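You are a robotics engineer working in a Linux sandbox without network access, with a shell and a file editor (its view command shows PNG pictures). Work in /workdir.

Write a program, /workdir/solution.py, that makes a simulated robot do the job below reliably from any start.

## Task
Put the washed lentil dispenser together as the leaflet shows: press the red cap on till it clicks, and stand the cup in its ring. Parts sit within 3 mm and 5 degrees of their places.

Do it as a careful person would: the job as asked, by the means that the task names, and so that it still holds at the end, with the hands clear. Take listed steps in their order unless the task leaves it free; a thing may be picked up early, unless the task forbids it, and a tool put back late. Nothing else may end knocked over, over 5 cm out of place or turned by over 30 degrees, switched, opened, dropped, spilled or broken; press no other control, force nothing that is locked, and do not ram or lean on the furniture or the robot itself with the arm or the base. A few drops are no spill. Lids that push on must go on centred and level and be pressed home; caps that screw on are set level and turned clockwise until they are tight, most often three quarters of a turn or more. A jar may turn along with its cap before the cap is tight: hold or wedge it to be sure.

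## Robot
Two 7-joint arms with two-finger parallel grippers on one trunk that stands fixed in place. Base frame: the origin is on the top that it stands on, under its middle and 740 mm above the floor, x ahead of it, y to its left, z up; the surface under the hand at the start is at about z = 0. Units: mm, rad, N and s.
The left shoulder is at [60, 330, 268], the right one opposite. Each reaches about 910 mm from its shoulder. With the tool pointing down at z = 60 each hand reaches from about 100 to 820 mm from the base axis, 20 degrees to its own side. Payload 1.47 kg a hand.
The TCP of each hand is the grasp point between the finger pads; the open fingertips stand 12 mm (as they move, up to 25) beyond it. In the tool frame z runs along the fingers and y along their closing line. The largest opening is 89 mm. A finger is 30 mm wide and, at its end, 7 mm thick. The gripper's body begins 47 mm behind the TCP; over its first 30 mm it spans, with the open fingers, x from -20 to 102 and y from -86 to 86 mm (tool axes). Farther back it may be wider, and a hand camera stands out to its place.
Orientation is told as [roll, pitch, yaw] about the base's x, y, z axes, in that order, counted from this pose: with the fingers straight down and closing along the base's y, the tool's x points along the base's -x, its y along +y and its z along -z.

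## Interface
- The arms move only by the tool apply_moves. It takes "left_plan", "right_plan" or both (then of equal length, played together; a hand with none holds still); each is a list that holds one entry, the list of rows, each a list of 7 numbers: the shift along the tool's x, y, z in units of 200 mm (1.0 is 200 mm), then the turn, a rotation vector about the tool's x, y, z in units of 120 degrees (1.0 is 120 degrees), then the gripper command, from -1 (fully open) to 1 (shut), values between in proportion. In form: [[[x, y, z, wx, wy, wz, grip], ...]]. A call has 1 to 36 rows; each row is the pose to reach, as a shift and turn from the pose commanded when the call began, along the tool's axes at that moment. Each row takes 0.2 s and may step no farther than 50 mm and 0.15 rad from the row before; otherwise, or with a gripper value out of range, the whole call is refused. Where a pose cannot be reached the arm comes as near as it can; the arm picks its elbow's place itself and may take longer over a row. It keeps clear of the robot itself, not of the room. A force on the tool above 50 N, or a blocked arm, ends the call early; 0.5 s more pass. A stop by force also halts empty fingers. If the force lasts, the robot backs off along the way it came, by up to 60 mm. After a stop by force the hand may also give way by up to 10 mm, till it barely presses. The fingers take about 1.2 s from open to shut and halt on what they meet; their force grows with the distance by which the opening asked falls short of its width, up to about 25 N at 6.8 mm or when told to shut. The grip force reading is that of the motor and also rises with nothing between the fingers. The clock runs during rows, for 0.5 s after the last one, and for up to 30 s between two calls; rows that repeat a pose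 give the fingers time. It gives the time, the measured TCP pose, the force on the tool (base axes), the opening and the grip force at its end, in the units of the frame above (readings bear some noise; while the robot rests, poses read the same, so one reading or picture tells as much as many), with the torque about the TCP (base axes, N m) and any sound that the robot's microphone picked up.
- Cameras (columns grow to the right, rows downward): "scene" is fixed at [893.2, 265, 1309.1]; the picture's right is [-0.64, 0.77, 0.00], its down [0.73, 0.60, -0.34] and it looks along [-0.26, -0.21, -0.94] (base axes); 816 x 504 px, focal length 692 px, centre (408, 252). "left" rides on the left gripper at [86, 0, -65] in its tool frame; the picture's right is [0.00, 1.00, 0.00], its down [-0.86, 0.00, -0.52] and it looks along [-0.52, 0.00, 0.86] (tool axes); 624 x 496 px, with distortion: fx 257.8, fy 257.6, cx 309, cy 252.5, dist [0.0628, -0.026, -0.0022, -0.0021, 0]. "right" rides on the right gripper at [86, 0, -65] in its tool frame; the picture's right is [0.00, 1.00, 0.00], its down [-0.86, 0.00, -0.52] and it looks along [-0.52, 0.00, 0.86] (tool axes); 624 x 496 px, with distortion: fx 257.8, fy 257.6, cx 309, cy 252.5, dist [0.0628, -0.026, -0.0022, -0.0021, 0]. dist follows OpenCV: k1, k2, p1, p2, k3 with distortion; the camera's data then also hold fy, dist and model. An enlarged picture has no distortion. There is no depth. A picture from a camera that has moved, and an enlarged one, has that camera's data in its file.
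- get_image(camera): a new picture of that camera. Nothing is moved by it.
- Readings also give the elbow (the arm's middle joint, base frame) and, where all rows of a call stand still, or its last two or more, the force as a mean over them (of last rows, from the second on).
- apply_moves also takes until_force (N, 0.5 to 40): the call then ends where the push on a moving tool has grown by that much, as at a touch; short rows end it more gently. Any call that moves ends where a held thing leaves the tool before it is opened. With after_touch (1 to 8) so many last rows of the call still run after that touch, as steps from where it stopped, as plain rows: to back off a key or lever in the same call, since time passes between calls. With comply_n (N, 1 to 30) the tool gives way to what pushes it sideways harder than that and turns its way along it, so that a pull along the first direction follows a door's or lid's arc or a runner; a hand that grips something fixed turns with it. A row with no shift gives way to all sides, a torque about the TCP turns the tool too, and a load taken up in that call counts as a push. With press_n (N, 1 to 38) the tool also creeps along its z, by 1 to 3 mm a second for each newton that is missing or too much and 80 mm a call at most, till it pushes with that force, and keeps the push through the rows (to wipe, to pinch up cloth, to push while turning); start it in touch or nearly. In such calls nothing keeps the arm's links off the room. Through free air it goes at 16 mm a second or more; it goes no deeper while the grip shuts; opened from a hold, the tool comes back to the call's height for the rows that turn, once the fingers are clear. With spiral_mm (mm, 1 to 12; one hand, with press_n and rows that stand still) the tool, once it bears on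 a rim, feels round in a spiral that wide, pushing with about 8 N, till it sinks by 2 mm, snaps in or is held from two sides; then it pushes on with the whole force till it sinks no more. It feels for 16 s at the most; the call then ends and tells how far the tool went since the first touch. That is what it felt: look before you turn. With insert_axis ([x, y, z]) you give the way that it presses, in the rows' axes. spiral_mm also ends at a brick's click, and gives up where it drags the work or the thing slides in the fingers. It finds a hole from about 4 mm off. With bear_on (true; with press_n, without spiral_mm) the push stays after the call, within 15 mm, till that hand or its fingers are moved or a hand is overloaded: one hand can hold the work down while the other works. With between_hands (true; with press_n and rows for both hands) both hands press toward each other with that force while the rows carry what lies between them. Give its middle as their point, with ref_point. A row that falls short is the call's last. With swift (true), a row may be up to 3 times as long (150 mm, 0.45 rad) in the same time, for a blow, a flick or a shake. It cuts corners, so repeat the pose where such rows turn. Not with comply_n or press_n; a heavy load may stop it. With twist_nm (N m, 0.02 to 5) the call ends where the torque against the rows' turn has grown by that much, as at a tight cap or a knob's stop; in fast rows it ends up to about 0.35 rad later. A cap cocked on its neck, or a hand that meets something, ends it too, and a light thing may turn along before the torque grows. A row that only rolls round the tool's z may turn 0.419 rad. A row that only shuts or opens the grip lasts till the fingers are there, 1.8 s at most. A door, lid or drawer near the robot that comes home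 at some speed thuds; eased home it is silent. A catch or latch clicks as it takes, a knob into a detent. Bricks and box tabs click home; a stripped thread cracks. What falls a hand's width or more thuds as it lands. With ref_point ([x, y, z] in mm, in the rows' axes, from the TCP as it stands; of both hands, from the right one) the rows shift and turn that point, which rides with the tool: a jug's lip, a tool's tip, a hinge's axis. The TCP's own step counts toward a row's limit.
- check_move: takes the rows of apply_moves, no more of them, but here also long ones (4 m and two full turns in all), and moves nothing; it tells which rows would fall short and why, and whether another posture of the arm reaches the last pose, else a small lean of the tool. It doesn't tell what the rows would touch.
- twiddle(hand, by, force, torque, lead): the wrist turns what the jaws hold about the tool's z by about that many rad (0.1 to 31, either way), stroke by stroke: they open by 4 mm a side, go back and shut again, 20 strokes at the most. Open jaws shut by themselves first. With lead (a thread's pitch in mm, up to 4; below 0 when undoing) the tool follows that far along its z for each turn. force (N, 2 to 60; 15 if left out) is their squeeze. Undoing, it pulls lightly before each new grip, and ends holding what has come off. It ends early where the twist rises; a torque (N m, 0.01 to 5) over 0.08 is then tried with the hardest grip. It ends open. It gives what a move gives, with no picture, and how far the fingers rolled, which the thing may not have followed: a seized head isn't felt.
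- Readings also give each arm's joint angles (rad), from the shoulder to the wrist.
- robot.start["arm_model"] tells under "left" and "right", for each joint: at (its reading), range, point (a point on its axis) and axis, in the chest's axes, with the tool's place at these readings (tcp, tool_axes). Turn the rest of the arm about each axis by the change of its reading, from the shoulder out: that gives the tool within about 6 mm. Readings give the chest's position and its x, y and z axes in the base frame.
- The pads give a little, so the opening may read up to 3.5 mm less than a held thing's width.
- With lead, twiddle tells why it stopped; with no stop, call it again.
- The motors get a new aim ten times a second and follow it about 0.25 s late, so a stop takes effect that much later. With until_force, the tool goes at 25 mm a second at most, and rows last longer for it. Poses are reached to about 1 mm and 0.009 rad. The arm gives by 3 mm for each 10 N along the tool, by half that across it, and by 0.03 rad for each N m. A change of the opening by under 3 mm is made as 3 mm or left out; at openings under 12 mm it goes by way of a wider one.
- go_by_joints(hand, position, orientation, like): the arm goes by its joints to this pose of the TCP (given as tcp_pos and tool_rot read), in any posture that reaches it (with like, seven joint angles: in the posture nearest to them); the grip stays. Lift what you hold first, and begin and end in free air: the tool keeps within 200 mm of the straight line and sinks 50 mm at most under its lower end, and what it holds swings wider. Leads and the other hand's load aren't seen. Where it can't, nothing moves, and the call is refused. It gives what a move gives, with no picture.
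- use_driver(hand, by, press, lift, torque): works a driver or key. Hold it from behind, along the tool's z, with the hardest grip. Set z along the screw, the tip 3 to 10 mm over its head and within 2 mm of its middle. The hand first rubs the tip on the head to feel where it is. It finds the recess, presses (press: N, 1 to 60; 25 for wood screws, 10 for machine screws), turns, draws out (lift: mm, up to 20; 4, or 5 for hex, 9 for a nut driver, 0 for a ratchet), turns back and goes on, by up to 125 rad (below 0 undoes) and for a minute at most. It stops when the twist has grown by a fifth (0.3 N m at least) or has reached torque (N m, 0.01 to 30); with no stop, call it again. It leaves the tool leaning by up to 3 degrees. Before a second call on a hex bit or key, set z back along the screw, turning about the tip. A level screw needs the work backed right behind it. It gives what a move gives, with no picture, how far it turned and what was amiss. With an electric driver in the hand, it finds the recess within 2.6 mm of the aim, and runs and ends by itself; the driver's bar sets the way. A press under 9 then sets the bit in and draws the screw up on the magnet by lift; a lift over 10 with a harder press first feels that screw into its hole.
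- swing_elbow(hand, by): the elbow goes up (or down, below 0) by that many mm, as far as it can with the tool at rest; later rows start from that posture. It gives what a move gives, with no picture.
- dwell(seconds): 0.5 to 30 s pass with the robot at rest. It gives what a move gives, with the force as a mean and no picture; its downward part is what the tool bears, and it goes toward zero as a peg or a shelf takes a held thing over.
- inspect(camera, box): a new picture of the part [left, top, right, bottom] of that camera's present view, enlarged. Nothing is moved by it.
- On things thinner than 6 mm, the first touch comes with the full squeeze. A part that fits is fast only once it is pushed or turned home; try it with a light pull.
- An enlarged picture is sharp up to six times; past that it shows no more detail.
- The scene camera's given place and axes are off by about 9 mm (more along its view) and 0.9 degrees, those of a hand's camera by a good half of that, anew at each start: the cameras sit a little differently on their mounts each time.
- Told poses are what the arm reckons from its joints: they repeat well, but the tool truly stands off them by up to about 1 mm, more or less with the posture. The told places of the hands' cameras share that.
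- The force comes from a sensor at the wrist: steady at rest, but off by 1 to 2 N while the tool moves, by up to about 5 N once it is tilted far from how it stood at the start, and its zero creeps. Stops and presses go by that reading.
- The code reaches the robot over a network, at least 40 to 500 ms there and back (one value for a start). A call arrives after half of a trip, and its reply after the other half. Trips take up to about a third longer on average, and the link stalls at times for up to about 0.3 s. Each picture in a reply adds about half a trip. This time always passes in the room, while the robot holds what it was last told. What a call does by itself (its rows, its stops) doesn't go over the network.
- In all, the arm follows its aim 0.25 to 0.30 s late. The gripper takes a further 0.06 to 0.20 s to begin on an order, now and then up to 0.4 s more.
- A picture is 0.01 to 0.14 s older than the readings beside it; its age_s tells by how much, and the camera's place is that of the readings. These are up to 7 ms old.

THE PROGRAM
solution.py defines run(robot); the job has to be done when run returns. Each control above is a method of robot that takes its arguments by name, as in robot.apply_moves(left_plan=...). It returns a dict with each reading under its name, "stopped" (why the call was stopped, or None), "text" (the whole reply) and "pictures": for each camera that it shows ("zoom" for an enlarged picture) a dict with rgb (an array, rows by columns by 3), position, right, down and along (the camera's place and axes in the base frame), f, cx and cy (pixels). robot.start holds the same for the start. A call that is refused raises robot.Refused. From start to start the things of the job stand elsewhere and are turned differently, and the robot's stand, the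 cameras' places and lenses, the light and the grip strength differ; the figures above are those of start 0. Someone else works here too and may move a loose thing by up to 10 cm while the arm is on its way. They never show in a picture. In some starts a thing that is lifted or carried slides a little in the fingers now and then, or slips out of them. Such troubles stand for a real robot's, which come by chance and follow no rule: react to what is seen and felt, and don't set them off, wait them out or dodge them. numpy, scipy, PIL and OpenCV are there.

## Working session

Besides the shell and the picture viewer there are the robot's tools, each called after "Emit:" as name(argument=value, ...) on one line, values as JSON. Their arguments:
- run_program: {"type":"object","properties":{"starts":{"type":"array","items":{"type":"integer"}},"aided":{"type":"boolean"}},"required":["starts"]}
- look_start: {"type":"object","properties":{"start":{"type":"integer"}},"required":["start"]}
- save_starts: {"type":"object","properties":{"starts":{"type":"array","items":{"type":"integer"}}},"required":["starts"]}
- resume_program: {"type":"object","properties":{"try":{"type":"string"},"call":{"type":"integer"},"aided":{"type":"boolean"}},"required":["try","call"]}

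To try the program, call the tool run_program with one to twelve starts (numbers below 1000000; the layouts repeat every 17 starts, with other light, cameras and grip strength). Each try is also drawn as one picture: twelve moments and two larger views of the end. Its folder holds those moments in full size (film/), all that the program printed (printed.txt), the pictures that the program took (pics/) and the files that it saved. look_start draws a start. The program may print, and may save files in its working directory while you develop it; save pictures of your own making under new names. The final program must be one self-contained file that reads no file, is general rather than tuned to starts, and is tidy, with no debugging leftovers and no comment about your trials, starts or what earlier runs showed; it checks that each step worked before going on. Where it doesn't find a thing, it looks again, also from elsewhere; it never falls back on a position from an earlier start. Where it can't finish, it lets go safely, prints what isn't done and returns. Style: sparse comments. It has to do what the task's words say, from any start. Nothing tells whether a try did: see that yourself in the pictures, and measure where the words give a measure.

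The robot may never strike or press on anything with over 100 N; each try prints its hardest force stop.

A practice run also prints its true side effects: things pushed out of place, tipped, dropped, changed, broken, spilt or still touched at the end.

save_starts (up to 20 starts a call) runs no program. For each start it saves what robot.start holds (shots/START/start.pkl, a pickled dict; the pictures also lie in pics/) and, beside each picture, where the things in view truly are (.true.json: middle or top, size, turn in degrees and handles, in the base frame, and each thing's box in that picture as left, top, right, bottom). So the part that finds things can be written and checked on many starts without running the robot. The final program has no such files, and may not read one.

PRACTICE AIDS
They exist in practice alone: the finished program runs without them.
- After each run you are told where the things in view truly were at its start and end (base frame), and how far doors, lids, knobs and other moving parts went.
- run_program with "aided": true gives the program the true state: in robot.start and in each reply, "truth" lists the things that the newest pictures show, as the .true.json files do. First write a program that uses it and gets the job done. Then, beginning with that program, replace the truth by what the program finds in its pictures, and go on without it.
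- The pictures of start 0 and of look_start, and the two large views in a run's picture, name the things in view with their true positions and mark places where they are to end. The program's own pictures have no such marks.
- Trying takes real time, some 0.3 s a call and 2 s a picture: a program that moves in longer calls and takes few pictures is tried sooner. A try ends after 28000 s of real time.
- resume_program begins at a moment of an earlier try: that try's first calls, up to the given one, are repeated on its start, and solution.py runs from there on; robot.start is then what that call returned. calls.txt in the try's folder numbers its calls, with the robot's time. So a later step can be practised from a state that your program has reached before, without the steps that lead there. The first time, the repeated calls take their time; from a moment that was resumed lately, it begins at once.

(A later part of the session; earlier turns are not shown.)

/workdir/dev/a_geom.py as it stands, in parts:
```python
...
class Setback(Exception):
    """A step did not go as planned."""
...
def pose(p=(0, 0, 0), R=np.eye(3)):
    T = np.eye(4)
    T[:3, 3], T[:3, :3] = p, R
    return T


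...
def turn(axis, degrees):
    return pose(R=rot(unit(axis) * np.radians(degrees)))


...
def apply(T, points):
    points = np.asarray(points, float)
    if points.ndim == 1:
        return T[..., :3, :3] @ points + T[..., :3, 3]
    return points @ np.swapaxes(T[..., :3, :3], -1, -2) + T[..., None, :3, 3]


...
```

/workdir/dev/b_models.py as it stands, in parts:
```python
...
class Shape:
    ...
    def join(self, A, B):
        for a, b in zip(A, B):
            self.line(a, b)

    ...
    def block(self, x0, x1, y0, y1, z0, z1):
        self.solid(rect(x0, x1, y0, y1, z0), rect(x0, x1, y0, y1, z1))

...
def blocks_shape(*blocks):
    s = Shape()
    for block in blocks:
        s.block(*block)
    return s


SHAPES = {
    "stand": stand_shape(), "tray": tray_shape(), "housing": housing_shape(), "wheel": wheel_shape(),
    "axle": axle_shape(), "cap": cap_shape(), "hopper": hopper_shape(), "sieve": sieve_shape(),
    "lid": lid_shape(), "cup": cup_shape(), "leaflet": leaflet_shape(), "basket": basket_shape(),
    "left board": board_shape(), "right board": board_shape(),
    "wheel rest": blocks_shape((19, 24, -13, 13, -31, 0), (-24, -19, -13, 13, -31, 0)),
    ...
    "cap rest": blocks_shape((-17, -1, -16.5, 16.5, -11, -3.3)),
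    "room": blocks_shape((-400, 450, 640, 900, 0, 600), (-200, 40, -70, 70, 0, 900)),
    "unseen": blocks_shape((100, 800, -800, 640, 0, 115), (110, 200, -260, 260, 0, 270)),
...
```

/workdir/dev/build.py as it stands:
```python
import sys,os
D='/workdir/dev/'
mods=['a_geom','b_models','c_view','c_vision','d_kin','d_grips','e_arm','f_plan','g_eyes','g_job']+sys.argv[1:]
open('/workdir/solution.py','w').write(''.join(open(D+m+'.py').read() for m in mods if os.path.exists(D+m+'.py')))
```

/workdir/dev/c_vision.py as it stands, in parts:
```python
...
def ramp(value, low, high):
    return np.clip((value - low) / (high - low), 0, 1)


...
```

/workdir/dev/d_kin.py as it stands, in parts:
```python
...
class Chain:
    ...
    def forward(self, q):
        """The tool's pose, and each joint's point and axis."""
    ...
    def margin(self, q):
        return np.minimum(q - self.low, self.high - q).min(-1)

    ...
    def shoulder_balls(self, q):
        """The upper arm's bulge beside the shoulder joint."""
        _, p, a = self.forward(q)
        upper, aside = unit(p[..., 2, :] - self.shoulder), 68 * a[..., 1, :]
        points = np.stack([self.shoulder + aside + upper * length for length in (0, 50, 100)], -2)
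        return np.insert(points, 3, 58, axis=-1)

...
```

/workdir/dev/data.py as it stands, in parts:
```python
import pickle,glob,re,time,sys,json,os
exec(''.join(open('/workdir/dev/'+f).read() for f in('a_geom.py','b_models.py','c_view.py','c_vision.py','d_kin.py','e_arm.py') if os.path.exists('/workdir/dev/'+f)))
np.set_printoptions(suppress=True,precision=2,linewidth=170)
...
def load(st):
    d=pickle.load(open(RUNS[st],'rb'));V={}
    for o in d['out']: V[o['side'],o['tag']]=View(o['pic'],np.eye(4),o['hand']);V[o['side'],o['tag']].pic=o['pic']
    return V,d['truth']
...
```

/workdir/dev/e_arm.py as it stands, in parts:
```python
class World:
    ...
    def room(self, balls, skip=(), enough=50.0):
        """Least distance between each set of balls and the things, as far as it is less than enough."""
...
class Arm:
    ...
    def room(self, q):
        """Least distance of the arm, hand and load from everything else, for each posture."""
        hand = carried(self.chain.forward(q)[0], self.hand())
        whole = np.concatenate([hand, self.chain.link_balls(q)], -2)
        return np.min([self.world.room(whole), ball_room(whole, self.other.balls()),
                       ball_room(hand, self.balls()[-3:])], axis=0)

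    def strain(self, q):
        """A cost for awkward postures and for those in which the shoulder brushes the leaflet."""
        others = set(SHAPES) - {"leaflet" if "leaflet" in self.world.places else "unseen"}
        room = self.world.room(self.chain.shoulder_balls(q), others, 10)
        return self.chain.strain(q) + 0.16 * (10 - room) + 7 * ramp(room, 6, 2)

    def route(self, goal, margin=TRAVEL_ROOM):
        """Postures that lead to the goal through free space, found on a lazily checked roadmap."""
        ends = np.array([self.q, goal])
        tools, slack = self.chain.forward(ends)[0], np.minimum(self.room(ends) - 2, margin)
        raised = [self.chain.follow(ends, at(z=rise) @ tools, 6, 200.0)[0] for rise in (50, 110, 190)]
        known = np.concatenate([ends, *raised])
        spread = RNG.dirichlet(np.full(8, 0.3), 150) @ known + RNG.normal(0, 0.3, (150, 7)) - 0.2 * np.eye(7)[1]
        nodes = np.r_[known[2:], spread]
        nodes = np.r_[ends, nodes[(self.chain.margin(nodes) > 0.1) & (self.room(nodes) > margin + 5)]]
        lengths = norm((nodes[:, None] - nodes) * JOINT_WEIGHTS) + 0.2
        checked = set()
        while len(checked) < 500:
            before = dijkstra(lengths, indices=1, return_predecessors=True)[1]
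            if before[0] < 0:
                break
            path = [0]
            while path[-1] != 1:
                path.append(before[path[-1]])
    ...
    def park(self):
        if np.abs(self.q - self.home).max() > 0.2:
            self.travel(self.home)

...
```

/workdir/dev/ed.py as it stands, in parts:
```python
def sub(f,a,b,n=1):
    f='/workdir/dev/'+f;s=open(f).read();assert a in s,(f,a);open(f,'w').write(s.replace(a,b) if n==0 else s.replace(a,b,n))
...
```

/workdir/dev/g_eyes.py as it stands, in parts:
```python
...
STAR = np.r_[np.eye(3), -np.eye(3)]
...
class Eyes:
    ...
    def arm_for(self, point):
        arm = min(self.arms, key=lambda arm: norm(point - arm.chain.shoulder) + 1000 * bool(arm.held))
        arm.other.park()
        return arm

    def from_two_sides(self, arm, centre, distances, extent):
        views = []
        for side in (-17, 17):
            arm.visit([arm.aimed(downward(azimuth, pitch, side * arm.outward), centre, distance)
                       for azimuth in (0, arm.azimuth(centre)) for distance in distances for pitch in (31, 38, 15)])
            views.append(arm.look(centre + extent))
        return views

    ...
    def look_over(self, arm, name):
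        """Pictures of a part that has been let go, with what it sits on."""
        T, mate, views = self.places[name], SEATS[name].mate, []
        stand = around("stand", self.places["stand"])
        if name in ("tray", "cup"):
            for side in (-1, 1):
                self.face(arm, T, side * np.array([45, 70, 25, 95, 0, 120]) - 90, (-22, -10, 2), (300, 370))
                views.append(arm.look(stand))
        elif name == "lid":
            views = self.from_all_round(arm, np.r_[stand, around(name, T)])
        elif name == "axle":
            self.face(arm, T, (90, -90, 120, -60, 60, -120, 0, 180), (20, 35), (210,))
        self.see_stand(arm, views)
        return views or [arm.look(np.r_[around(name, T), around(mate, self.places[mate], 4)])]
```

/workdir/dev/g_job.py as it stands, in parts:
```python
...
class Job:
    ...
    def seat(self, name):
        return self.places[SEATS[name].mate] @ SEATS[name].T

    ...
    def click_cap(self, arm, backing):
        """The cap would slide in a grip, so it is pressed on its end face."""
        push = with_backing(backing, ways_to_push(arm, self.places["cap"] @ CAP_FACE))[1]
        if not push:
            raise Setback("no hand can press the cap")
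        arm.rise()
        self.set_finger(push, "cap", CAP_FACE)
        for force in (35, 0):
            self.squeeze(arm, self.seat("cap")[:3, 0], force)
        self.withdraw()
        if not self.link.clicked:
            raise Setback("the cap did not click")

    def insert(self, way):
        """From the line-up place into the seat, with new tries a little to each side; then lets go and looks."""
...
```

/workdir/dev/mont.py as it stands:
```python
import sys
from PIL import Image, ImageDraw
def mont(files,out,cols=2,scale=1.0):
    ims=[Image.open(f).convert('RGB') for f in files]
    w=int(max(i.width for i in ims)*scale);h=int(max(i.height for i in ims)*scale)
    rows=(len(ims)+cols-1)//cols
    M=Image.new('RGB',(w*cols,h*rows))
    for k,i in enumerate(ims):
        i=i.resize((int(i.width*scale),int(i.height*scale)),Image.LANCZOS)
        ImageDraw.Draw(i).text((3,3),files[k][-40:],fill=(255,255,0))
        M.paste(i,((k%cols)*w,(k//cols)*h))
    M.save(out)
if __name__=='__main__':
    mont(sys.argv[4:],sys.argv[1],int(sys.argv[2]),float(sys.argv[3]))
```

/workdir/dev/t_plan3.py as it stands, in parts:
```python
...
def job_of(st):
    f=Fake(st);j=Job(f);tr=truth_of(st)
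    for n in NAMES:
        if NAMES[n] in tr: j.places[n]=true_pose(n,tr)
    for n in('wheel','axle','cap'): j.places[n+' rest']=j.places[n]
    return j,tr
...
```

```bash
cd /workdir; head -c 400 shots/0/pics/000_scene.true.json; echo; python - <<'E'
import json
for s in range(17):
    t={}
    for c in('scene','left','right'):
        j=json.load(open(f'shots/{s}/pics/000_{c}.true.json'))
        L=[v for v in j.values() if isinstance(v,list)][0]
        for x in L: t[x['name']]=x
    print(s,[(n.split()[0],[round(v) for v in t[n]['centre'][:2]],t[n]['yaw']) for n in ('clothes basket','wheel board','dispenser leaflet','portion cup','drip tray','lentil hopper') if n in t])
E
```

```text
{"time_s": 0.0, "things": [{"name": "dispenser stand", "centre": [485.0, -23.0, 52.0], "size": [140.0, 185.0, 103.0], "yaw": 115.0, "tilt": 0, "foot_top_z": [0.0, 103.0], "box": [379, 184, 471, 296]}, {"name": "drip tray", "centre": [606.0, -351.0, 20.0], "size": [82.0, 104.0, 22.0], "yaw": -104.0, "tilt": 0, "foot_top_z": [9.0, 31.0], "box": [232, 161, 295, 217]}, {"name": "wheel housing", "centr
0 [('wheel', [528, 271], 87.0), ('dispenser', [194, 27], 82.0), ('portion', [655, 170], -6.0), ('drip', [606, -351], -104.0), ('lentil', [373, -331], -80.0)]
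1 [('wheel', [525, 320], 90.0), ('dispenser', [209, 18], 85.0), ('portion', [491, 500], -15.0), ('drip', [607, -340], 40.0), ('lentil', [388, -339], 18.0)]
2 [('wheel', [518, 221], 90.0), ('dispenser', [165, -40], 92.0), ('portion', [651, 208], 133.0), ('drip', [657, -510], 161.0), ('lentil', [353, -447], -134.0)]
3 [('wheel', [529, 209], 88.0), ('dispenser', [195, -35], 87.0), ('portion', [479, 386], -167.0), ('drip', [607, -402], -43.0), ('lentil', [421, -444], 167.0)]
4 [('wheel', [534, 228], 89.0), ('dispenser', [208, -33], 93.0), ('portion', [522, 352], -109.0), ('drip', [555, -513], -46.0), ('lentil', [392, -452], -76.0)]
5 [('wheel', [515, 264], 92.0), ('dispenser', [183, -12], 92.0), ('portion', [456, 344], 90.0), ('drip', [652, -218], 18.0), ('lentil', [373, -375], 132.0)]
6 [('wheel', [482, 260], 88.0), ('dispenser', [162, -26], 91.0), ('portion', [585, 312], 83.0), ('drip', [596, -463], 3.0), ('lentil', [414, -398], 91.0)]
7 [('wheel', [514, 211], 91.0), ('dispenser', [203, -44], 90.0), ('portion', [669, 366], 168.0), ('drip', [579, -462], -94.0), ('lentil', [445, -417], 7.0)]
8 [('wheel', [523, 326], 98.0), ('dispenser', [185, -27], 93.0), ('portion', [698, 301], -53.0), ('drip', [626, -438], 48.0), ('lentil', [369, -361], 18.0)]
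9 [('wheel', [518, 225], 92.0), ('dispenser', [193, -38], 93.0), ('portion', [658, 9], -2.0), ('drip', [631, -357], 19.0), ('lentil', [596, -508], 75.0)]
10 [('wheel', [525, 320], 90.0), ('dispenser', [194, -13], 90.0), ('portion', [663, 139], 7.0), ('drip', [653, -345], -162.0), ('lentil', [368, -327], 24.0)]
11 [('wheel', [527, 225], 87.0), ('dispenser', [182, -42], 84.0), ('portion', [666, 308], -125.0), ('drip', [606, -497], 46.0), ('lentil', [367, -323], 19.0)]
12 [('wheel', [520, 268], 90.0), ('dispenser', [185, -50], 95.0), ('portion', [544, 463], 83.0), ('drip', [637, -395], -58.0), ('lentil', [452, -410], -19.0)]
13 [('wheel', [528, 315], 93.0), ('dispenser', [205, -23], 88.0), ('portion', [650, 347], -114.0), ('drip', [628, -20], -118.0), ('lentil', [468, -362], 11.0)]
14 [('wheel', [514, 332], 92.0), ('dispenser', [195, 34], 86.0), ('portion', [689, 196], -14.0), ('drip', [655, -331], 4.0), ('lentil', [521, -325], 172.0)]
15 [('wheel', [525, 320], 90.0), ('dispenser', [199, 21], 103.0), ('portion', [635, 77], 107.0), ('drip', [639, -372], -21.0), ('lentil', [451, -327], -23.0)]
16 [('wheel', [525, 320], 90.0), ('dispenser', [192, -26], 87.0), ('portion', [438, 444], -113.0), ('drip', [555, -421], -174.0), ('lentil', [438, -316], -16.0)]
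```

```bash
cd /workdir/dev; cat t_plan3.py | head -40; cat fake.py; cat ed.py; cat t_leaf.py | head -30
```

```text
from t_plan import *
S.log=lambda *a:None
def job_of(st):
    f=Fake(st);j=Job(f);tr=truth_of(st)
    for n in NAMES:
        if NAMES[n] in tr: j.places[n]=true_pose(n,tr)
    for n in('wheel','axle','cap'): j.places[n+' rest']=j.places[n]
    return j,tr
if __name__=='__main__':
  only=sys.argv[1].split(',')
  for st in map(int,sys.argv[2:]):
    j,tr=job_of(st);out=[];t=time.time()
    for n in SEATS:
        if n in only or only==['all']:
            try:
                p=j.plan(n);fits=j.fits(n)
                out.append('%s %.1f%s%s fit %.1f %s'%(n,p.cost,p.take.arm.side[0],' VIA' if p.down else '',cheapest(fits).cost,sorted({w.offsets[0][:2] for w in fits}) if n in('tray','cup') else ''))
            except Setback as e: out.append(str(e).upper())
        j.places[n]=j.seat(n);j.fitted.append(n)
    print(st,'yaw',tr['dispenser stand']['yaw'],' | '.join(out),'%.0fs'%(time.time()-t),flush=True)
import pickle,json,numpy as np,sys
sys.path.insert(0,'/workdir')
import solution as S
from solution import *
np.set_printoptions(suppress=True,precision=2,linewidth=170)
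def truth_of(st):
    th={}
    for c in('scene','left','right'):
        for t in json.load(open(f'/workdir/shots/{st}/pics/000_{c}.true.json'))['things']: th[t['name']]=t
    return th
class Fake:
    class Refused(Exception): pass
    def __init__(s,st):
        s.start=pickle.load(open(f'/workdir/shots/{st}/start.pkl','rb'));s.start['truth']=list(truth_of(st).values())
        s.r=dict(s.start);chest=pose(s.r['chest position'],np.array(s.r['chest axes']).T)
        s.c={n:Chain(s.r['arm_model'][n],chest) for n in('left','right')};s.calls=0
    def set(s,n,q):
        T=s.c[n].forward(np.array(q))[0]@DOWN
        s.r[n+'_joint angles']=list(q);s.r[n+'_tcp_pos']=T[:3,3];s.r[n+'_tool_rot']=Rotation.from_matrix(T[:3,:3]).as_euler('xyz')
    def go_by_joints(s,hand,position,orientation,like): s.calls+=1;s.set(hand,like);return s.r
    def dwell(s,seconds): return s.r
    def inspect(s,camera,box): return {**s.r,'pictures':{'zoom':s.start['pictures'][camera]}}
if __name__=='__main__':
    import os;os.chdir('/tmp')
    for st in map(int,sys.argv[1:]): f=Fake(st);S.run(f);print('calls',f.calls)
def sub(f,a,b,n=1):
    f='/workdir/dev/'+f;s=open(f).read();assert a in s,(f,a);open(f,'w').write(s.replace(a,b) if n==0 else s.replace(a,b,n))
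def block(f,start,end,new):
    "replace from start up to (not including) end"
    f='/workdir/dev/'+f;s=open(f).read();i=s.index(start);j=s.index(end,i+1) if end else len(s);open(f,'w').write(s[:i]+new+s[j:])
from t_plan3 import *
def resumed(run,state):
    st=int(run.split('start')[1]);j,tr=job_of(st%17);d=pickle.load(open(f'/workdir/runs/{run}/state{state:04d}.pkl','rb'))
    true=j.places['leaflet'];j.places.clear();j.places.update(d['places']);j.fitted+=d['fitted'];return j,true
def rooms(j,way):
    a=way.arm;b=a.chain.shoulder_balls(way.postures);l=a.chain.link_balls(way.postures);o=set(SHAPES)-{'leaflet'}
    return np.array([j.world.room(b[:,k:k+1],o) for k in range(3)]+[j.world.room(l[:,k:k+1],o) for k in range(2)]).T
if __name__=='__main__':
    j,true=resumed('038_start44',529);print(difference(true,j.places['leaflet']))
    p=j.plan('cup');print(p.cost,p.down is None,p.take.tools[2][:3,3]);print(p.take.postures.round(2));print(rooms(j,p.take))
    a=p.take.arm;print(apply(inv(j.places['leaflet']),a.chain.shoulder_balls(p.take.postures[2])[:,:3]),apply(inv(j.places['leaflet']),a.chain.shoulder))
```

```bash
cd /workdir/dev; export OMP_NUM_THREADS=1 OPENBLAS_NUM_THREADS=1; python build.py; cat > t_bulge.py <<'E'
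from t_plan3 import *
def bulge(j,a,q): return j.world.room(a.chain.shoulder_balls(q),set(SHAPES)-{'leaflet'})
def trace(j):
    out=[]
    def travel(self,goal):
        r=self.route(goal);qs=np.concatenate([np.linspace(a,b,30) for a,b in zip(r,r[1:])])
        b=bulge(j,self,qs);out.append((self.side[0],round(goal[0],2),round(float(b[-1])),round(float(b.min())),len(r)));j.link.robot.set(self.side,goal);j.link.reading.update(j.link.robot.r)
    Arm.travel=travel;return out
if __name__=='__main__':
  for st in map(int,sys.argv[1:]):
    j,tr=job_of(st);j.places.pop('unseen');out=trace(j);j.arms[0].park();j.arms[1].park();a=j.arms[0]
    print(st,'profile',[(q0,round(float(bulge(j,a,np.r_[q0,a.home[1:]][None])[0]))) for q0 in(.6,.4,.2,0,-.2,-.4,-.6,-.8,-1,-1.3)])
    for n in('hopper','sieve','tray'):
        p=apply(j.places[n],SHAPES[n].centre)
        try: j.eyes.from_two_sides(j.eyes.arm_for(p),p,(290,350,410),STAR*60)
        except NoWay: out.append('noway')
        a.park()
    print([tuple(map(str,o)) if 0 else ' '.join(map(str,o)) for o in out])
E
python t_bulge.py 2 3 6 7 11 12
```

```text
2 profile [(0.6, 45), (0.4, 32), (0.2, 19), (0, 5), (-0.2, -8), (-0.4, -19), (-0.6, -29), (-0.8, -27), (-1, -16), (-1.3, -5)]
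['r 0.52 40 40 2', 'l -0.03 50 50 2', 'r 0.14 15 15 2', 'r 0.41 33 15 2', 'r 0.52 40 33 2', 'r 0.44 35 35 2', 'r 0.52 40 35 2', 'r 0.52 40 40 2', 'r 0.22 17 17 2', 'r 0.2 19 17 2', 'r 0.52 40 19 2']
3 profile [(0.6, 50), (0.4, 44), (0.2, 31), (0, 18), (-0.2, 5), (-0.4, -8), (-0.6, -20), (-0.8, -16), (-1, -7), (-1.3, 1)]
['r 0.52 50 50 2', 'l -0.03 50 50 2', 'r 0.02 20 20 2', 'r 0.01 19 19 2', 'r 0.52 50 19 2', 'r 0.18 30 30 2', 'r 0.6 50 30 2', 'r 0.52 50 50 2', 'r 0.03 20 20 2', 'r -0.03 16 16 2', 'r 0.52 50 16 2']
6 profile [(0.6, 39), (0.4, 27), (0.2, 15), (0, 1), (-0.2, -12), (-0.4, -25), (-0.6, -21), (-0.8, -12), (-1, -5), (-1.3, 5)]
['r 0.52 35 6 2', 'l -0.03 50 50 2', 'r 0.39 27 27 2', 'r 0.64 42 27 2', 'r 0.52 35 35 2', 'r 0.13 10 10 2', 'r 0.61 40 10 2', 'r 0.52 35 35 2', 'r 0.73 46 35 2', 'r 0.21 15 15 2', 'r 0.52 35 15 2']
7 profile [(0.6, 50), (0.4, 50), (0.2, 49), (0, 35), (-0.2, 22), (-0.4, 10), (-0.6, 0), (-0.8, -10), (-1, -19), (-1.3, -7)]
['r 0.52 50 50 2', 'l -0.03 50 50 2', 'r -0.34 13 13 2', 'r 0.1 42 13 2', 'r 0.52 50 42 2', 'r -0.21 21 21 2', 'r 0.14 45 21 2', 'r 0.52 50 45 2', 'r -0.18 23 23 2', 'r 0.2 48 23 2', 'r 0.52 50 48 2']
11 profile [(0.6, 30), (0.4, 19), (0.2, 7), (0, -6), (-0.2, -19), (-0.4, -33), (-0.6, -28), (-0.8, -21), (-1, -11), (-1.3, -2)]
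['r 0.52 26 26 2', 'l -0.03 50 50 2', 'r 0.37 18 18 2', 'r 0.53 27 18 2', 'r 0.52 26 26 2', 'r 0.27 11 11 2', 'r 0.29 12 11 2', 'r 0.52 26 12 2', 'r 0.51 25 25 2', 'r 0.68 34 25 2', 'r 0.52 26 26 2']
12 profile [(0.6, 50), (0.4, 50), (0.2, 49), (0, 35), (-0.2, 22), (-0.4, 9), (-0.6, -2), (-0.8, -9), (-1, -16), (-1.3, -12)]
['r 0.52 50 37 2', 'l -0.03 50 50 2', 'r -0.3 15 15 2', 'r 0.13 44 15 2', 'r 0.52 50 44 2', 'r -0.09 29 29 2', 'r 0.23 50 29 2', 'r 0.52 50 50 2', 'r 0.03 37 37 2', 'r 0.02 37 37 2', 'r 0.52 50 37 2']
```

```bash
cd /workdir/dev; export OMP_NUM_THREADS=1 OPENBLAS_NUM_THREADS=1; cat > t_b2.py <<'E'
from t_bulge import *
j,tr=job_of(2);j.places.pop('hopper');out=trace(j);j.arms[0].park();j.arms[1].park();a=j.arms[0]
j.places['basket']=pose((305,-650,0))@turn(Z,90)
p=np.array([336.,-460,55]);j.eyes.from_two_sides(j.eyes.arm_for(p),p,(290,350,410),STAR*60);print(a.q);a.park();print(out)
E
python t_b2.py; python - <<'E'
import json,glob
for f in sorted(glob.glob('/workdir/runs/040_start53/pics/1[01]*.json')):
    c=json.load(open(f));print(f[-14:],c['position'],[round(x,2) for x in c['along']],[round(x,2) for x in c['right']])
E
```

```text
[ 0.32 -1.2  -0.24  2.85 -0.59  1.32  0.36]
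[('r', np.float64(0.52), 40, 40, 2), ('l', np.float64(-0.03), 50, 50, 2), ('r', np.float64(-1.75), 12, -32, 3), ('r', np.float64(0.32), 27, -33, 3), ('r', np.float64(0.52), 40, 27, 2)]
/103_zoom.json [285.0, -539.7, 329.2] [-0.02, 0.25, -0.97] [0.15, -0.96, -0.25]
/109_zoom.json [362.2, -379.8, 332.7] [-0.29, -0.25, -0.92] [-0.08, -0.96, 0.28]
/116_zoom.json [438.6, -432.8, 511.6] [-0.02, 0.25, -0.97] [0.15, -0.96, -0.25]
```

```bash
cd /workdir/dev; cat > _e.py <<'E'
from ed import *
sub('b_models.py','''"room": blocks_shape((-400, 450, 640, 900, 0, 600), (-200, 40, -70, 70, 0, 900)),''','''"room": blocks_shape((-400, 450, 640, 900, 0, 600), (90, 330, 555, 900, 0, 450), (-200, 40, -70, 70, 0, 900)),''')
sub('d_kin.py','''        """The upper arm's bulge beside the shoulder joint."""
        _, p, a = self.forward(q)
''','''        """The upper arm's bulge beside the shoulder joint; once it has swung past the leaflet, as it was there."""
        _, p, a = self.forward(np.maximum(q, np.r_[-0.8, self.low[1:]]))
''')
block('e_arm.py','    def strain(self, q):','    def route','''    def shoulder_room(self, q):
        others = set(SHAPES) - {"leaflet" if "leaflet" in self.world.places else "unseen"}
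        return self.world.room(self.chain.shoulder_balls(q), others, 10)

    def strain(self, q):
        """A cost for awkward postures and for those in which the shoulder brushes the leaflet."""
        room = self.shoulder_room(q)
        return self.chain.strain(q) + 0.16 * (10 - room) + 7 * ramp(room, 6, 2)

''')
sub('e_arm.py','''        nodes = np.r_[ends, nodes[(self.chain.margin(nodes) > 0.1) & (self.room(nodes) > margin + 5)]]
''','''        nodes = nodes[(self.chain.margin(nodes) > 0.1) & (self.shoulder_room(nodes) >= self.shoulder_room(ends).min())]
        nodes = np.r_[ends, nodes[self.room(nodes) > margin + 5]]
''')
E
python _e.py; python build.py; export OMP_NUM_THREADS=1 OPENBLAS_NUM_THREADS=1; python t_b2.py; cat lg; grep -n "cap" ../runs/040_start57/log.txt | cut -c1-170 | sed -n 8,50p
```

```text
[ 0.32 -1.2  -0.24  2.85 -0.59  1.32  0.36]
[('r', np.float64(0.52), 40, 40, 2), ('l', np.float64(-0.03), 50, 50, 2), ('r', np.float64(0.07), 10, 10, 2), ('r', np.float64(0.32), 27, 10, 2), ('r', np.float64(0.52), 40, 27, 2)]
#!/bin/bash
# lg RUN FROM TO [pattern]
awk -v a=$2 -v b=$3 '$1+0>=a && $1+0<=b' /workdir/runs/$1/log.txt | grep -E "${4:-.}" | grep -v '^[0-9]* match' | cut -c1-${W:-150}
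196:376 see cap  q 0.67 seen 0.57 v1 d -0.7,0.1,-0.7|-0.9,0.1,-0.2 err -0.4,1.6,0.3 y 87.0/178 t 1.5/90
197:376 see cap  q 0.60 seen 2.42 v4 d -0.3,-0.2,-0.4|-2,0.1,0.9 err 0.3,1.3,0.8 y 88.1/178 t 0.5/90
199:381 see cap held q 0.66 seen 0.37 v1 d -0.6,0.3,-1.1|0.4,0.1,0.2 err -1.2,1.5,-0.7 y 88.3/-149 t 0.8/93
201:384 see cap held q 0.58 seen 0.41 v1 d 0.6,1,-0.3|0,0.3,-0.1 err 0.4,0,-2 y 170.6/-98 t 1.4/90
204:391 PLAN cap 2.6 left cost 2.6 grip [-20.   0.  18.] z [ 0.  0. -1.] lean 0 DOWN None
206:395 see cap  q 0.79 seen 0.72 v1 d -0.4,0.9,-0.1|-0.1,-0.5,-1.3 err 0,0.5,-1.1 y 168.8/-102 t 0.6/90
207:398 see cap  q 0.79 seen 0.72 v1 d -0.3,0.4,0.4|0,0,0 err -0.3,0.8,-0.7 y 168.8/-102 t 0.6/90
208:398 see cap  q 0.67 seen 1.44 v2 d 0.6,0.1,1.7|0,0.2,-0.1 err 0.5,0.5,0.7 y 168.7/-102 t 0.4/90
209:401 see cap  q 0.77 seen 0.77 v1 d -0.6,0.3,-0.8|0,-0.2,0 err -0.1,0.8,-0.2 y 168.7/-102 t 0.5/90
210:401 see cap  q 0.69 seen 2.21 v3 d -0.1,0.1,-0.2|0,0,0 err 0.5,0.6,0.5 y 168.7/-102 t 0.4/90
212:407 see cap  q 0.82 seen 0.79 v1 d -1,0.2,-0.9|0,0.1,0 err -0.5,0.8,-0.4 y 168.7/-102 t 0.3/90
213:407 see cap  q 0.70 seen 3.00 v4 d -0.2,0,-0.3|0,0,0 err 0.3,0.6,0.2 y 168.7/-102 t 0.4/90
215:412 see cap held q 0.83 seen 0.63 v1 d -0.7,0.4,-1.1|0.1,0.3,0.1 err 0,1,-0.8 y 168.7/-94 t 0.3/90
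219:426 see cap held q 0.81 seen 0.61 v1 d 0.5,0.4,0.1|0,0,0.2 err 0.6,1.1,0.4 y -137.3/133 t 15.2/90
222:430 see cap held q 0.85 seen 0.62 v1 d -0.2,0,0.1|0,0,0 err 0.3,0.6,0.3 y -137.3/133 t 15.2/90
225:433 see cap held q 0.85 seen 0.62 v1 d -0.1,0.3,0.2|0.2,-0.2,0.2 err 0.4,1.1,0 y -137.1/133 t 15.2/90
231:440 entered cap [-5.9 -0.2  0.4]
234:447 see cap  q 0.63 seen 0.55 v1 d 0.7,0.2,-0.5|0,0,0 err 1.2,1.8,1 y -137.4/90 t 15.3/101
252:469 see cap  q 0.49 seen 0.04 v1 d 0.4,0.6,-0.1|-0.2,0.2,0.1 err 7.5,7.4,-0.2 y -137.3/132 t 15.4/90
253:469 confirm cap -8.5,0.3,-0.2|0.1,-0.6,0 axis -36,1.4
254:469 confirm SETBACK the cap is not home
255:469 PRINT Setback: the cap is not home.
258:484 see cap  q 0.31 seen 0.28 v1 d 0.7,0,-0.7|0,0,0 err 6.2,5.4,-0.9 y -137.4/130 t 0.8/90
266:497 see cap  q 0.67 seen 0.07 v1 d -0.9,-0.7,0.2|0.1,-0.1,-0.1 err 5.4,4.7,-0.7 y -137.5/131 t 0.7/90
267:497 confirm cap -8.1,0.7,-0.7|0.1,-0.5,-0.2 axis -35.8,1.7
268:497 confirm SETBACK the cap is not home
269:497 PRINT Setback: the cap is not home.
272:512 see cap  q 0.32 seen 0.24 v1 d -0.1,-0.9,0.8|0,0,0 err 5.3,3.8,0.1 y -137.5/129 t 0.7/91
282:527 see cap  q 0.60 seen 0.09 v1 d 0.1,1,-0.2|-0.2,0.2,0 err 5.3,4.8,-0.1 y -137.5/131 t 0.9/90
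283:527 confirm cap -7.8,0.5,-0.1|0.1,-0.7,-0.3 axis -35.6,1.3
284:527 confirm SETBACK the cap is not home
285:527 PRINT Setback: the cap is not home.
288:542 see cap  q 0.34 seen 0.25 v1 d 0.6,-1.2,0.4|0,0,0 err 5.9,2.6,0.2 y -137.5/128 t 0.9/91
298:557 see cap  q 0.55 seen 0.06 v1 d -0.1,1.3,-0.2|-0.1,0.2,0.2 err 6.8,3.9,0 y -137.4/131 t 1.1/90
299:557 confirm cap -8.1,1.6,0.2|0.1,-0.9,-0.3 axis -36.1,1.8
300:557 confirm SETBACK the cap is not home
301:557 PRINT Setback: the cap is not home.
304:572 see cap  q 0.33 seen 0.26 v1 d 0,-0.4,0.3|0,0,0 err 5.8,2.5,0.3 y -137.4/127 t 1.1/91
314:587 see cap  q 0.60 seen 0.08 v1 d 0.6,0.3,-0.1|-0.2,0.2,0 err 7.4,3.9,0.2 y -137.4/132 t 1.3/90
315:587 confirm cap -8.5,1.9,0.4|0.1,-1.1,-0.3 axis -36.3,2
316:587 confirm SETBACK the cap is not home
317:587 PRINT Setback: the cap is not home.
320:602 see cap  q 0.33 seen 0.24 v1 d 0.1,-0.8,0.3|0,0,0 err 6.5,2.1,0.5 y -137.4/131 t 1.3/90
```

```bash
cd /workdir/dev; W=170 ./lg 040_start57 426 470; ls ../runs/040_start57/o04[4-9]*.jpg | tr '\n' ' '; python mont.py /tmp/m.png 3 0.8 ../runs/040_start57/o0447.jpg ../runs/040_start57/o0469.jpg ../runs/040_start57/o0484.jpg
```

```text
426 see cap held q 0.81 seen 0.61 v1 d 0.5,0.4,0.1|0,0,0.2 err 0.6,1.1,0.4 y -137.3/133 t 15.2/90
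427 see stand  q 0.47 seen 0.29 v1 d 0.9,-0.3,0|0,0,-0.1 err 1.1,1.3,-0.5 y -137.3/-138 t 0.2/0
427 see stand  q 0.47 seen 0.29 v1 d 0.9,-0.3,0|0,0,-0.1 err 1.2,1.3,-0.5 y -137.3/-138 t 0.2/0
430 see cap held q 0.85 seen 0.62 v1 d -0.2,0,0.1|0,0,0 err 0.3,0.6,0.3 y -137.3/133 t 15.2/90
430 see housing  q 0.78 seen 0.15 v1 d -0.6,-0.6,0.1|0,0,-0.1 err 0.5,-0.3,-0.6 y -137.4/42 t 0.3/0
431   move left 6 {'until_force': 8} -> 444.1,13.6,152.8 F 0.1,1.2,0 gap 21.7 
433 see cap held q 0.85 seen 0.62 v1 d -0.1,0.3,0.2|0.2,-0.2,0.2 err 0.4,1.1,0 y -137.1/133 t 15.2/90
433 see housing  q 0.62 seen 0.05 v1 d -0.6,-0.5,0.2|0.1,-0.1,0 err 0.5,-0.3,-0.5 y -137.3/42 t 0.2/0
437 poke -9 [-9.6 -0.7  1. ] 1.4485719180022665
438 poke -6 [-5.4 -0.3  0.4] -0.06781004093674613
439 sq [-0.4 -0.   0. ] [-0.1 -0.1  0.2] -0.1 6.1
440 sq [-0.4 -0.   0. ] [ 0.1  0.  -0.3] 0.0 2.3
440 entered cap [-5.9 -0.2  0.4]
441   move left 1 {} -> 433.2,3.3,153.8 F 0.2,0.9,0.5 gap 35.9 
444   move left 1 {} -> 417.7,19.7,236.3 F 0.6,0.8,0.3 gap 0.0 
447 see cap  q 0.63 seen 0.55 v1 d 0.7,0.2,-0.5|0,0,0 err 1.2,1.8,1 y -137.4/90 t 15.3/101
449   move left 3 {'until_force': 7} -> 453.1,13.1,154.6 F 0,0.3,0.8 gap 0.0 
453 sq [ 1.6  0.3 -0.1] [0. 0. 0.] 1.3 2.3
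454 sq [ 3.7 -0.3  0.2] [0.1 0.1 0.1] 0.2 0.8
455 sq [5.  0.1 0.1] [0.1 0.1 0.1] 0.4 0.5
456 sq [ 5.7 -0.3  0. ] [0.5 0.1 0. ] 2.3 2.1
457 sq [5.9 0.2 0.2] [ 0.5 -0.2  0. ] 3.8 3.7
458 sq [ 5.5 -0.1  0.5] [-0.1  0.1  0. ] 5.9 8.4
459 sq [ 5.5 -0.1 -0.1] [-0.1  0.1 -0.1] 8.0 9.9
460   HEARD : snap
460 sq [6.6 0.2 0.7] [-0.1 -0.  -0.2] 8.8 12.4
461 sq [ 0.8  0.3 -0.8] [ 1.1 -0.3  0. ] 5.7 5.3
462 sq [ 2.3 -0.6 -0.4] [2.6 0.2 0. ] 0.8 0.9
463   move right 2 {'until_force': 12} -> 342.3,-97.1,156.2 F -0.2,0.3,0.4 gap 0.0 
465   move left 5 {'until_force': 12} -> 464.6,22.3,155.2 F 0.1,0.7,1.1 gap 0.0 
468 see stand  q 0.41 seen 0.29 v1 d -0.4,0.3,0|0,0,-0.1 err -0.2,0.6,-0.6 y -137.4/-138 t 0.2/0
468 see stand  q 0.42 seen 0.29 v1 d -0.4,0.3,0|0,0,-0.2 err -0.3,0.6,-0.5 y -137.5/-138 t 0.2/0
469 see housing  q 0.88 seen 0.09 v1 d -0.8,-0.9,0|0,0,0.1 err 0.9,0.7,-0.8 y -137.3/42 t 0.2/0
469 see cap  q 0.49 seen 0.04 v1 d 0.4,0.6,-0.1|-0.2,0.2,0.1 err 7.5,7.4,-0.2 y -137.3/132 t 15.4/90
469 confirm cap -8.5,0.3,-0.2|0.1,-0.6,0 axis -36,1.4
469 confirm SETBACK the cap is not home
469 PRINT Setback: the cap is not home.
../runs/040_start57/o0447.jpg ../runs/040_start57/o0468.jpg ../runs/040_start57/o0469.jpg ../runs/040_start57/o0475.jpg ../runs/040_start57/o0484.jpg ../runs/040_start57/o0496.jpg ../runs/040_start57/o0497.jpg 
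```

View /tmp/m.png

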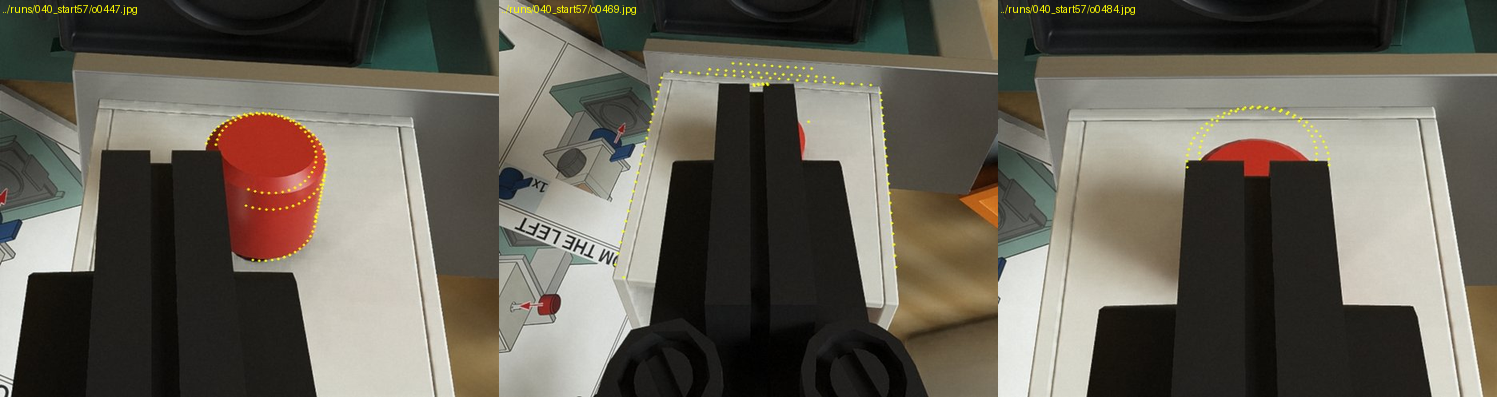

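```bash
cd /workdir/dev; cat > _e.py <<'E'
from ed import *
sub('g_eyes.py','''        elif name == "axle":
            self.face''','''        elif name in ("axle", "cap"):
            self.face''')
sub('g_job.py','''        if not self.link.clicked:
            raise Setback("the cap did not click")
''','''        if not self.link.clicked:
            raise Setback("the cap did not click")
        self.places["cap"] = self.seat("cap")
''')
E
python _e.py; for s in 51 53 60 65 52 54 58 61; do echo == $s; grep PRINT ../runs/040_start$s/log.txt | cut -c1-120; done; W=160 ./lg 040_start53 755 800
```

```text
== 51
40 PRINT Setback: the views of the stand disagree.
130 PRINT Setback: the right hand fell short: None.
510 PRINT Setback: the right arm was stopped: stopped (right hand): the held thing left the tool; the commanded pose is 
554 PRINT Setback: the right hand fell short: stopped in row 5 (right hand): the held thing left the tool; the commanded
738 PRINT Setback: the left hand fell short: stopped in row 6 (left hand): the held thing left the tool; the commanded p
740 PRINT Setback: the left arm was stopped: stopped (left hand): the held thing left the tool; the commanded pose is no
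813 PRINT The dispenser is put together.
== 53
93 PRINT Setback: the left arm was stopped: stopped (left hand): the force on the tool passed its limit at 50 N (the rea
248 PRINT Setback: the tray has slid in the fingers.
767 PRINT Setback: the cup is not where it should be.
793 PRINT Setback: the cup is not where it should be.
910 PRINT The dispenser is put together.
== 60
100 PRINT Setback: the right hand fell short: stopped in row 6 (right hand): the held thing left the tool; the commanded
121 PRINT Setback: the tray is not where it should be.
466 PRINT Setback: the hopper is not where it should be.
497 PRINT Setback: the hopper is not where it should be.
825 PRINT The dispenser is put together.
== 65
464 PRINT Setback: the lid is not where it should be.
719 PRINT The dispenser is put together.
== 52
576 PRINT The dispenser is put together.
== 54
727 PRINT The dispenser is put together.
== 58
654 PRINT The dispenser is put together.
== 61
644 PRINT The dispenser is put together.
757   move right 1 {} -> 350.7,-339.9,398.2 F 0.2,0.6,0 gap 22.8 
761 see cup  q 0.70 seen 0.83 v1 d 0.6,4.6,-0.6|0.4,0.2,-0.6 err -0.5,1.9,-0.3 y 11.7/12 t 0.5/0
764 see cup  q 0.67 seen 0.77 v1 d 0.2,0.4,0|-0.1,0,0 err -0.3,2.3,-0.2 y 11.7/12 t 0.4/0
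764 see cup  q 0.64 seen 1.60 v2 d 0.2,-0.3,0.3|-0.1,0,0 err -0.4,1.7,0.1 y 11.7/12 t 0.4/0
767 see cup  q 0.11 seen 0.61 v1 d -0.8,-0.2,-0.1|1.6,1,-0.2 err -24.9,49.7,-0.9 y 11.5/14 t 2.3/0
767 PRINT Setback: the cup is not where it should be.
776 PLAN cup 4.8 right cost 2.0 grip [  0.  -56.   54.1] z [ 0.  -0.3 -1. ] lean 15 DOWN [ 406.7 -424.5    9. ]
779 see cup  q 0.57 seen 0.75 v1 d 0.1,-0.4,0.1|-0.1,0.1,2.6 err -29.6,14.4,0.7 y -66.0/14 t 0.1/0
782 see cup  q 0.59 seen 0.74 v1 d 0.2,-0.2,0.1|0,0.1,-0.4 err -29.4,14.3,0.9 y -66.3/14 t 0.1/0
782 see cup  q 0.56 seen 1.49 v2 d 0.1,-0.1,0.1|0,0,3.9 err -28.7,12.8,0.8 y -62.0/14 t 0.1/0
785 see cup  q 0.61 seen 0.72 v1 d 0.4,-0.2,0.3|0.1,0,1.3 err -28,12,1 y -60.8/14 t 0.2/0
785 see cup  q 0.53 seen 2.21 v3 d 0.1,-0.1,0.1|0,0,1.9 err -28.2,12,0.9 y -60.2/14 t 0.1/0
789   move right 12 {'until_force': 6} -> 569.7,-94,54.5 F 0.3,0.4,0.2 gap 22.8 
791 see cup  q 0.61 seen 0.70 v1 d 0.4,-0.2,0.1|0.1,0,-0.9 err -28,12,1 y -61.1/14 t 0.2/0
791 see cup  q 0.52 seen 2.92 v4 d 0.1,0,0|0,0,1.9 err -27.7,11.2,0.9 y -58.3/14 t 0.1/0
792   move right 1 {} -> 569.8,-93.8,54.8 F 0.1,0.2,0.1 gap 0.0 
793   move right 1 {} -> 569.8,-93.8,54.8 F 0.4,0.4,0.1 gap 22.8 
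793 PRINT Setback: the cup is not where it should be.
794   move right 6 {'until_force': 12} -> 576.3,-87.8,88.8 F 0,0.3,-0.3 gap 22.8 
```

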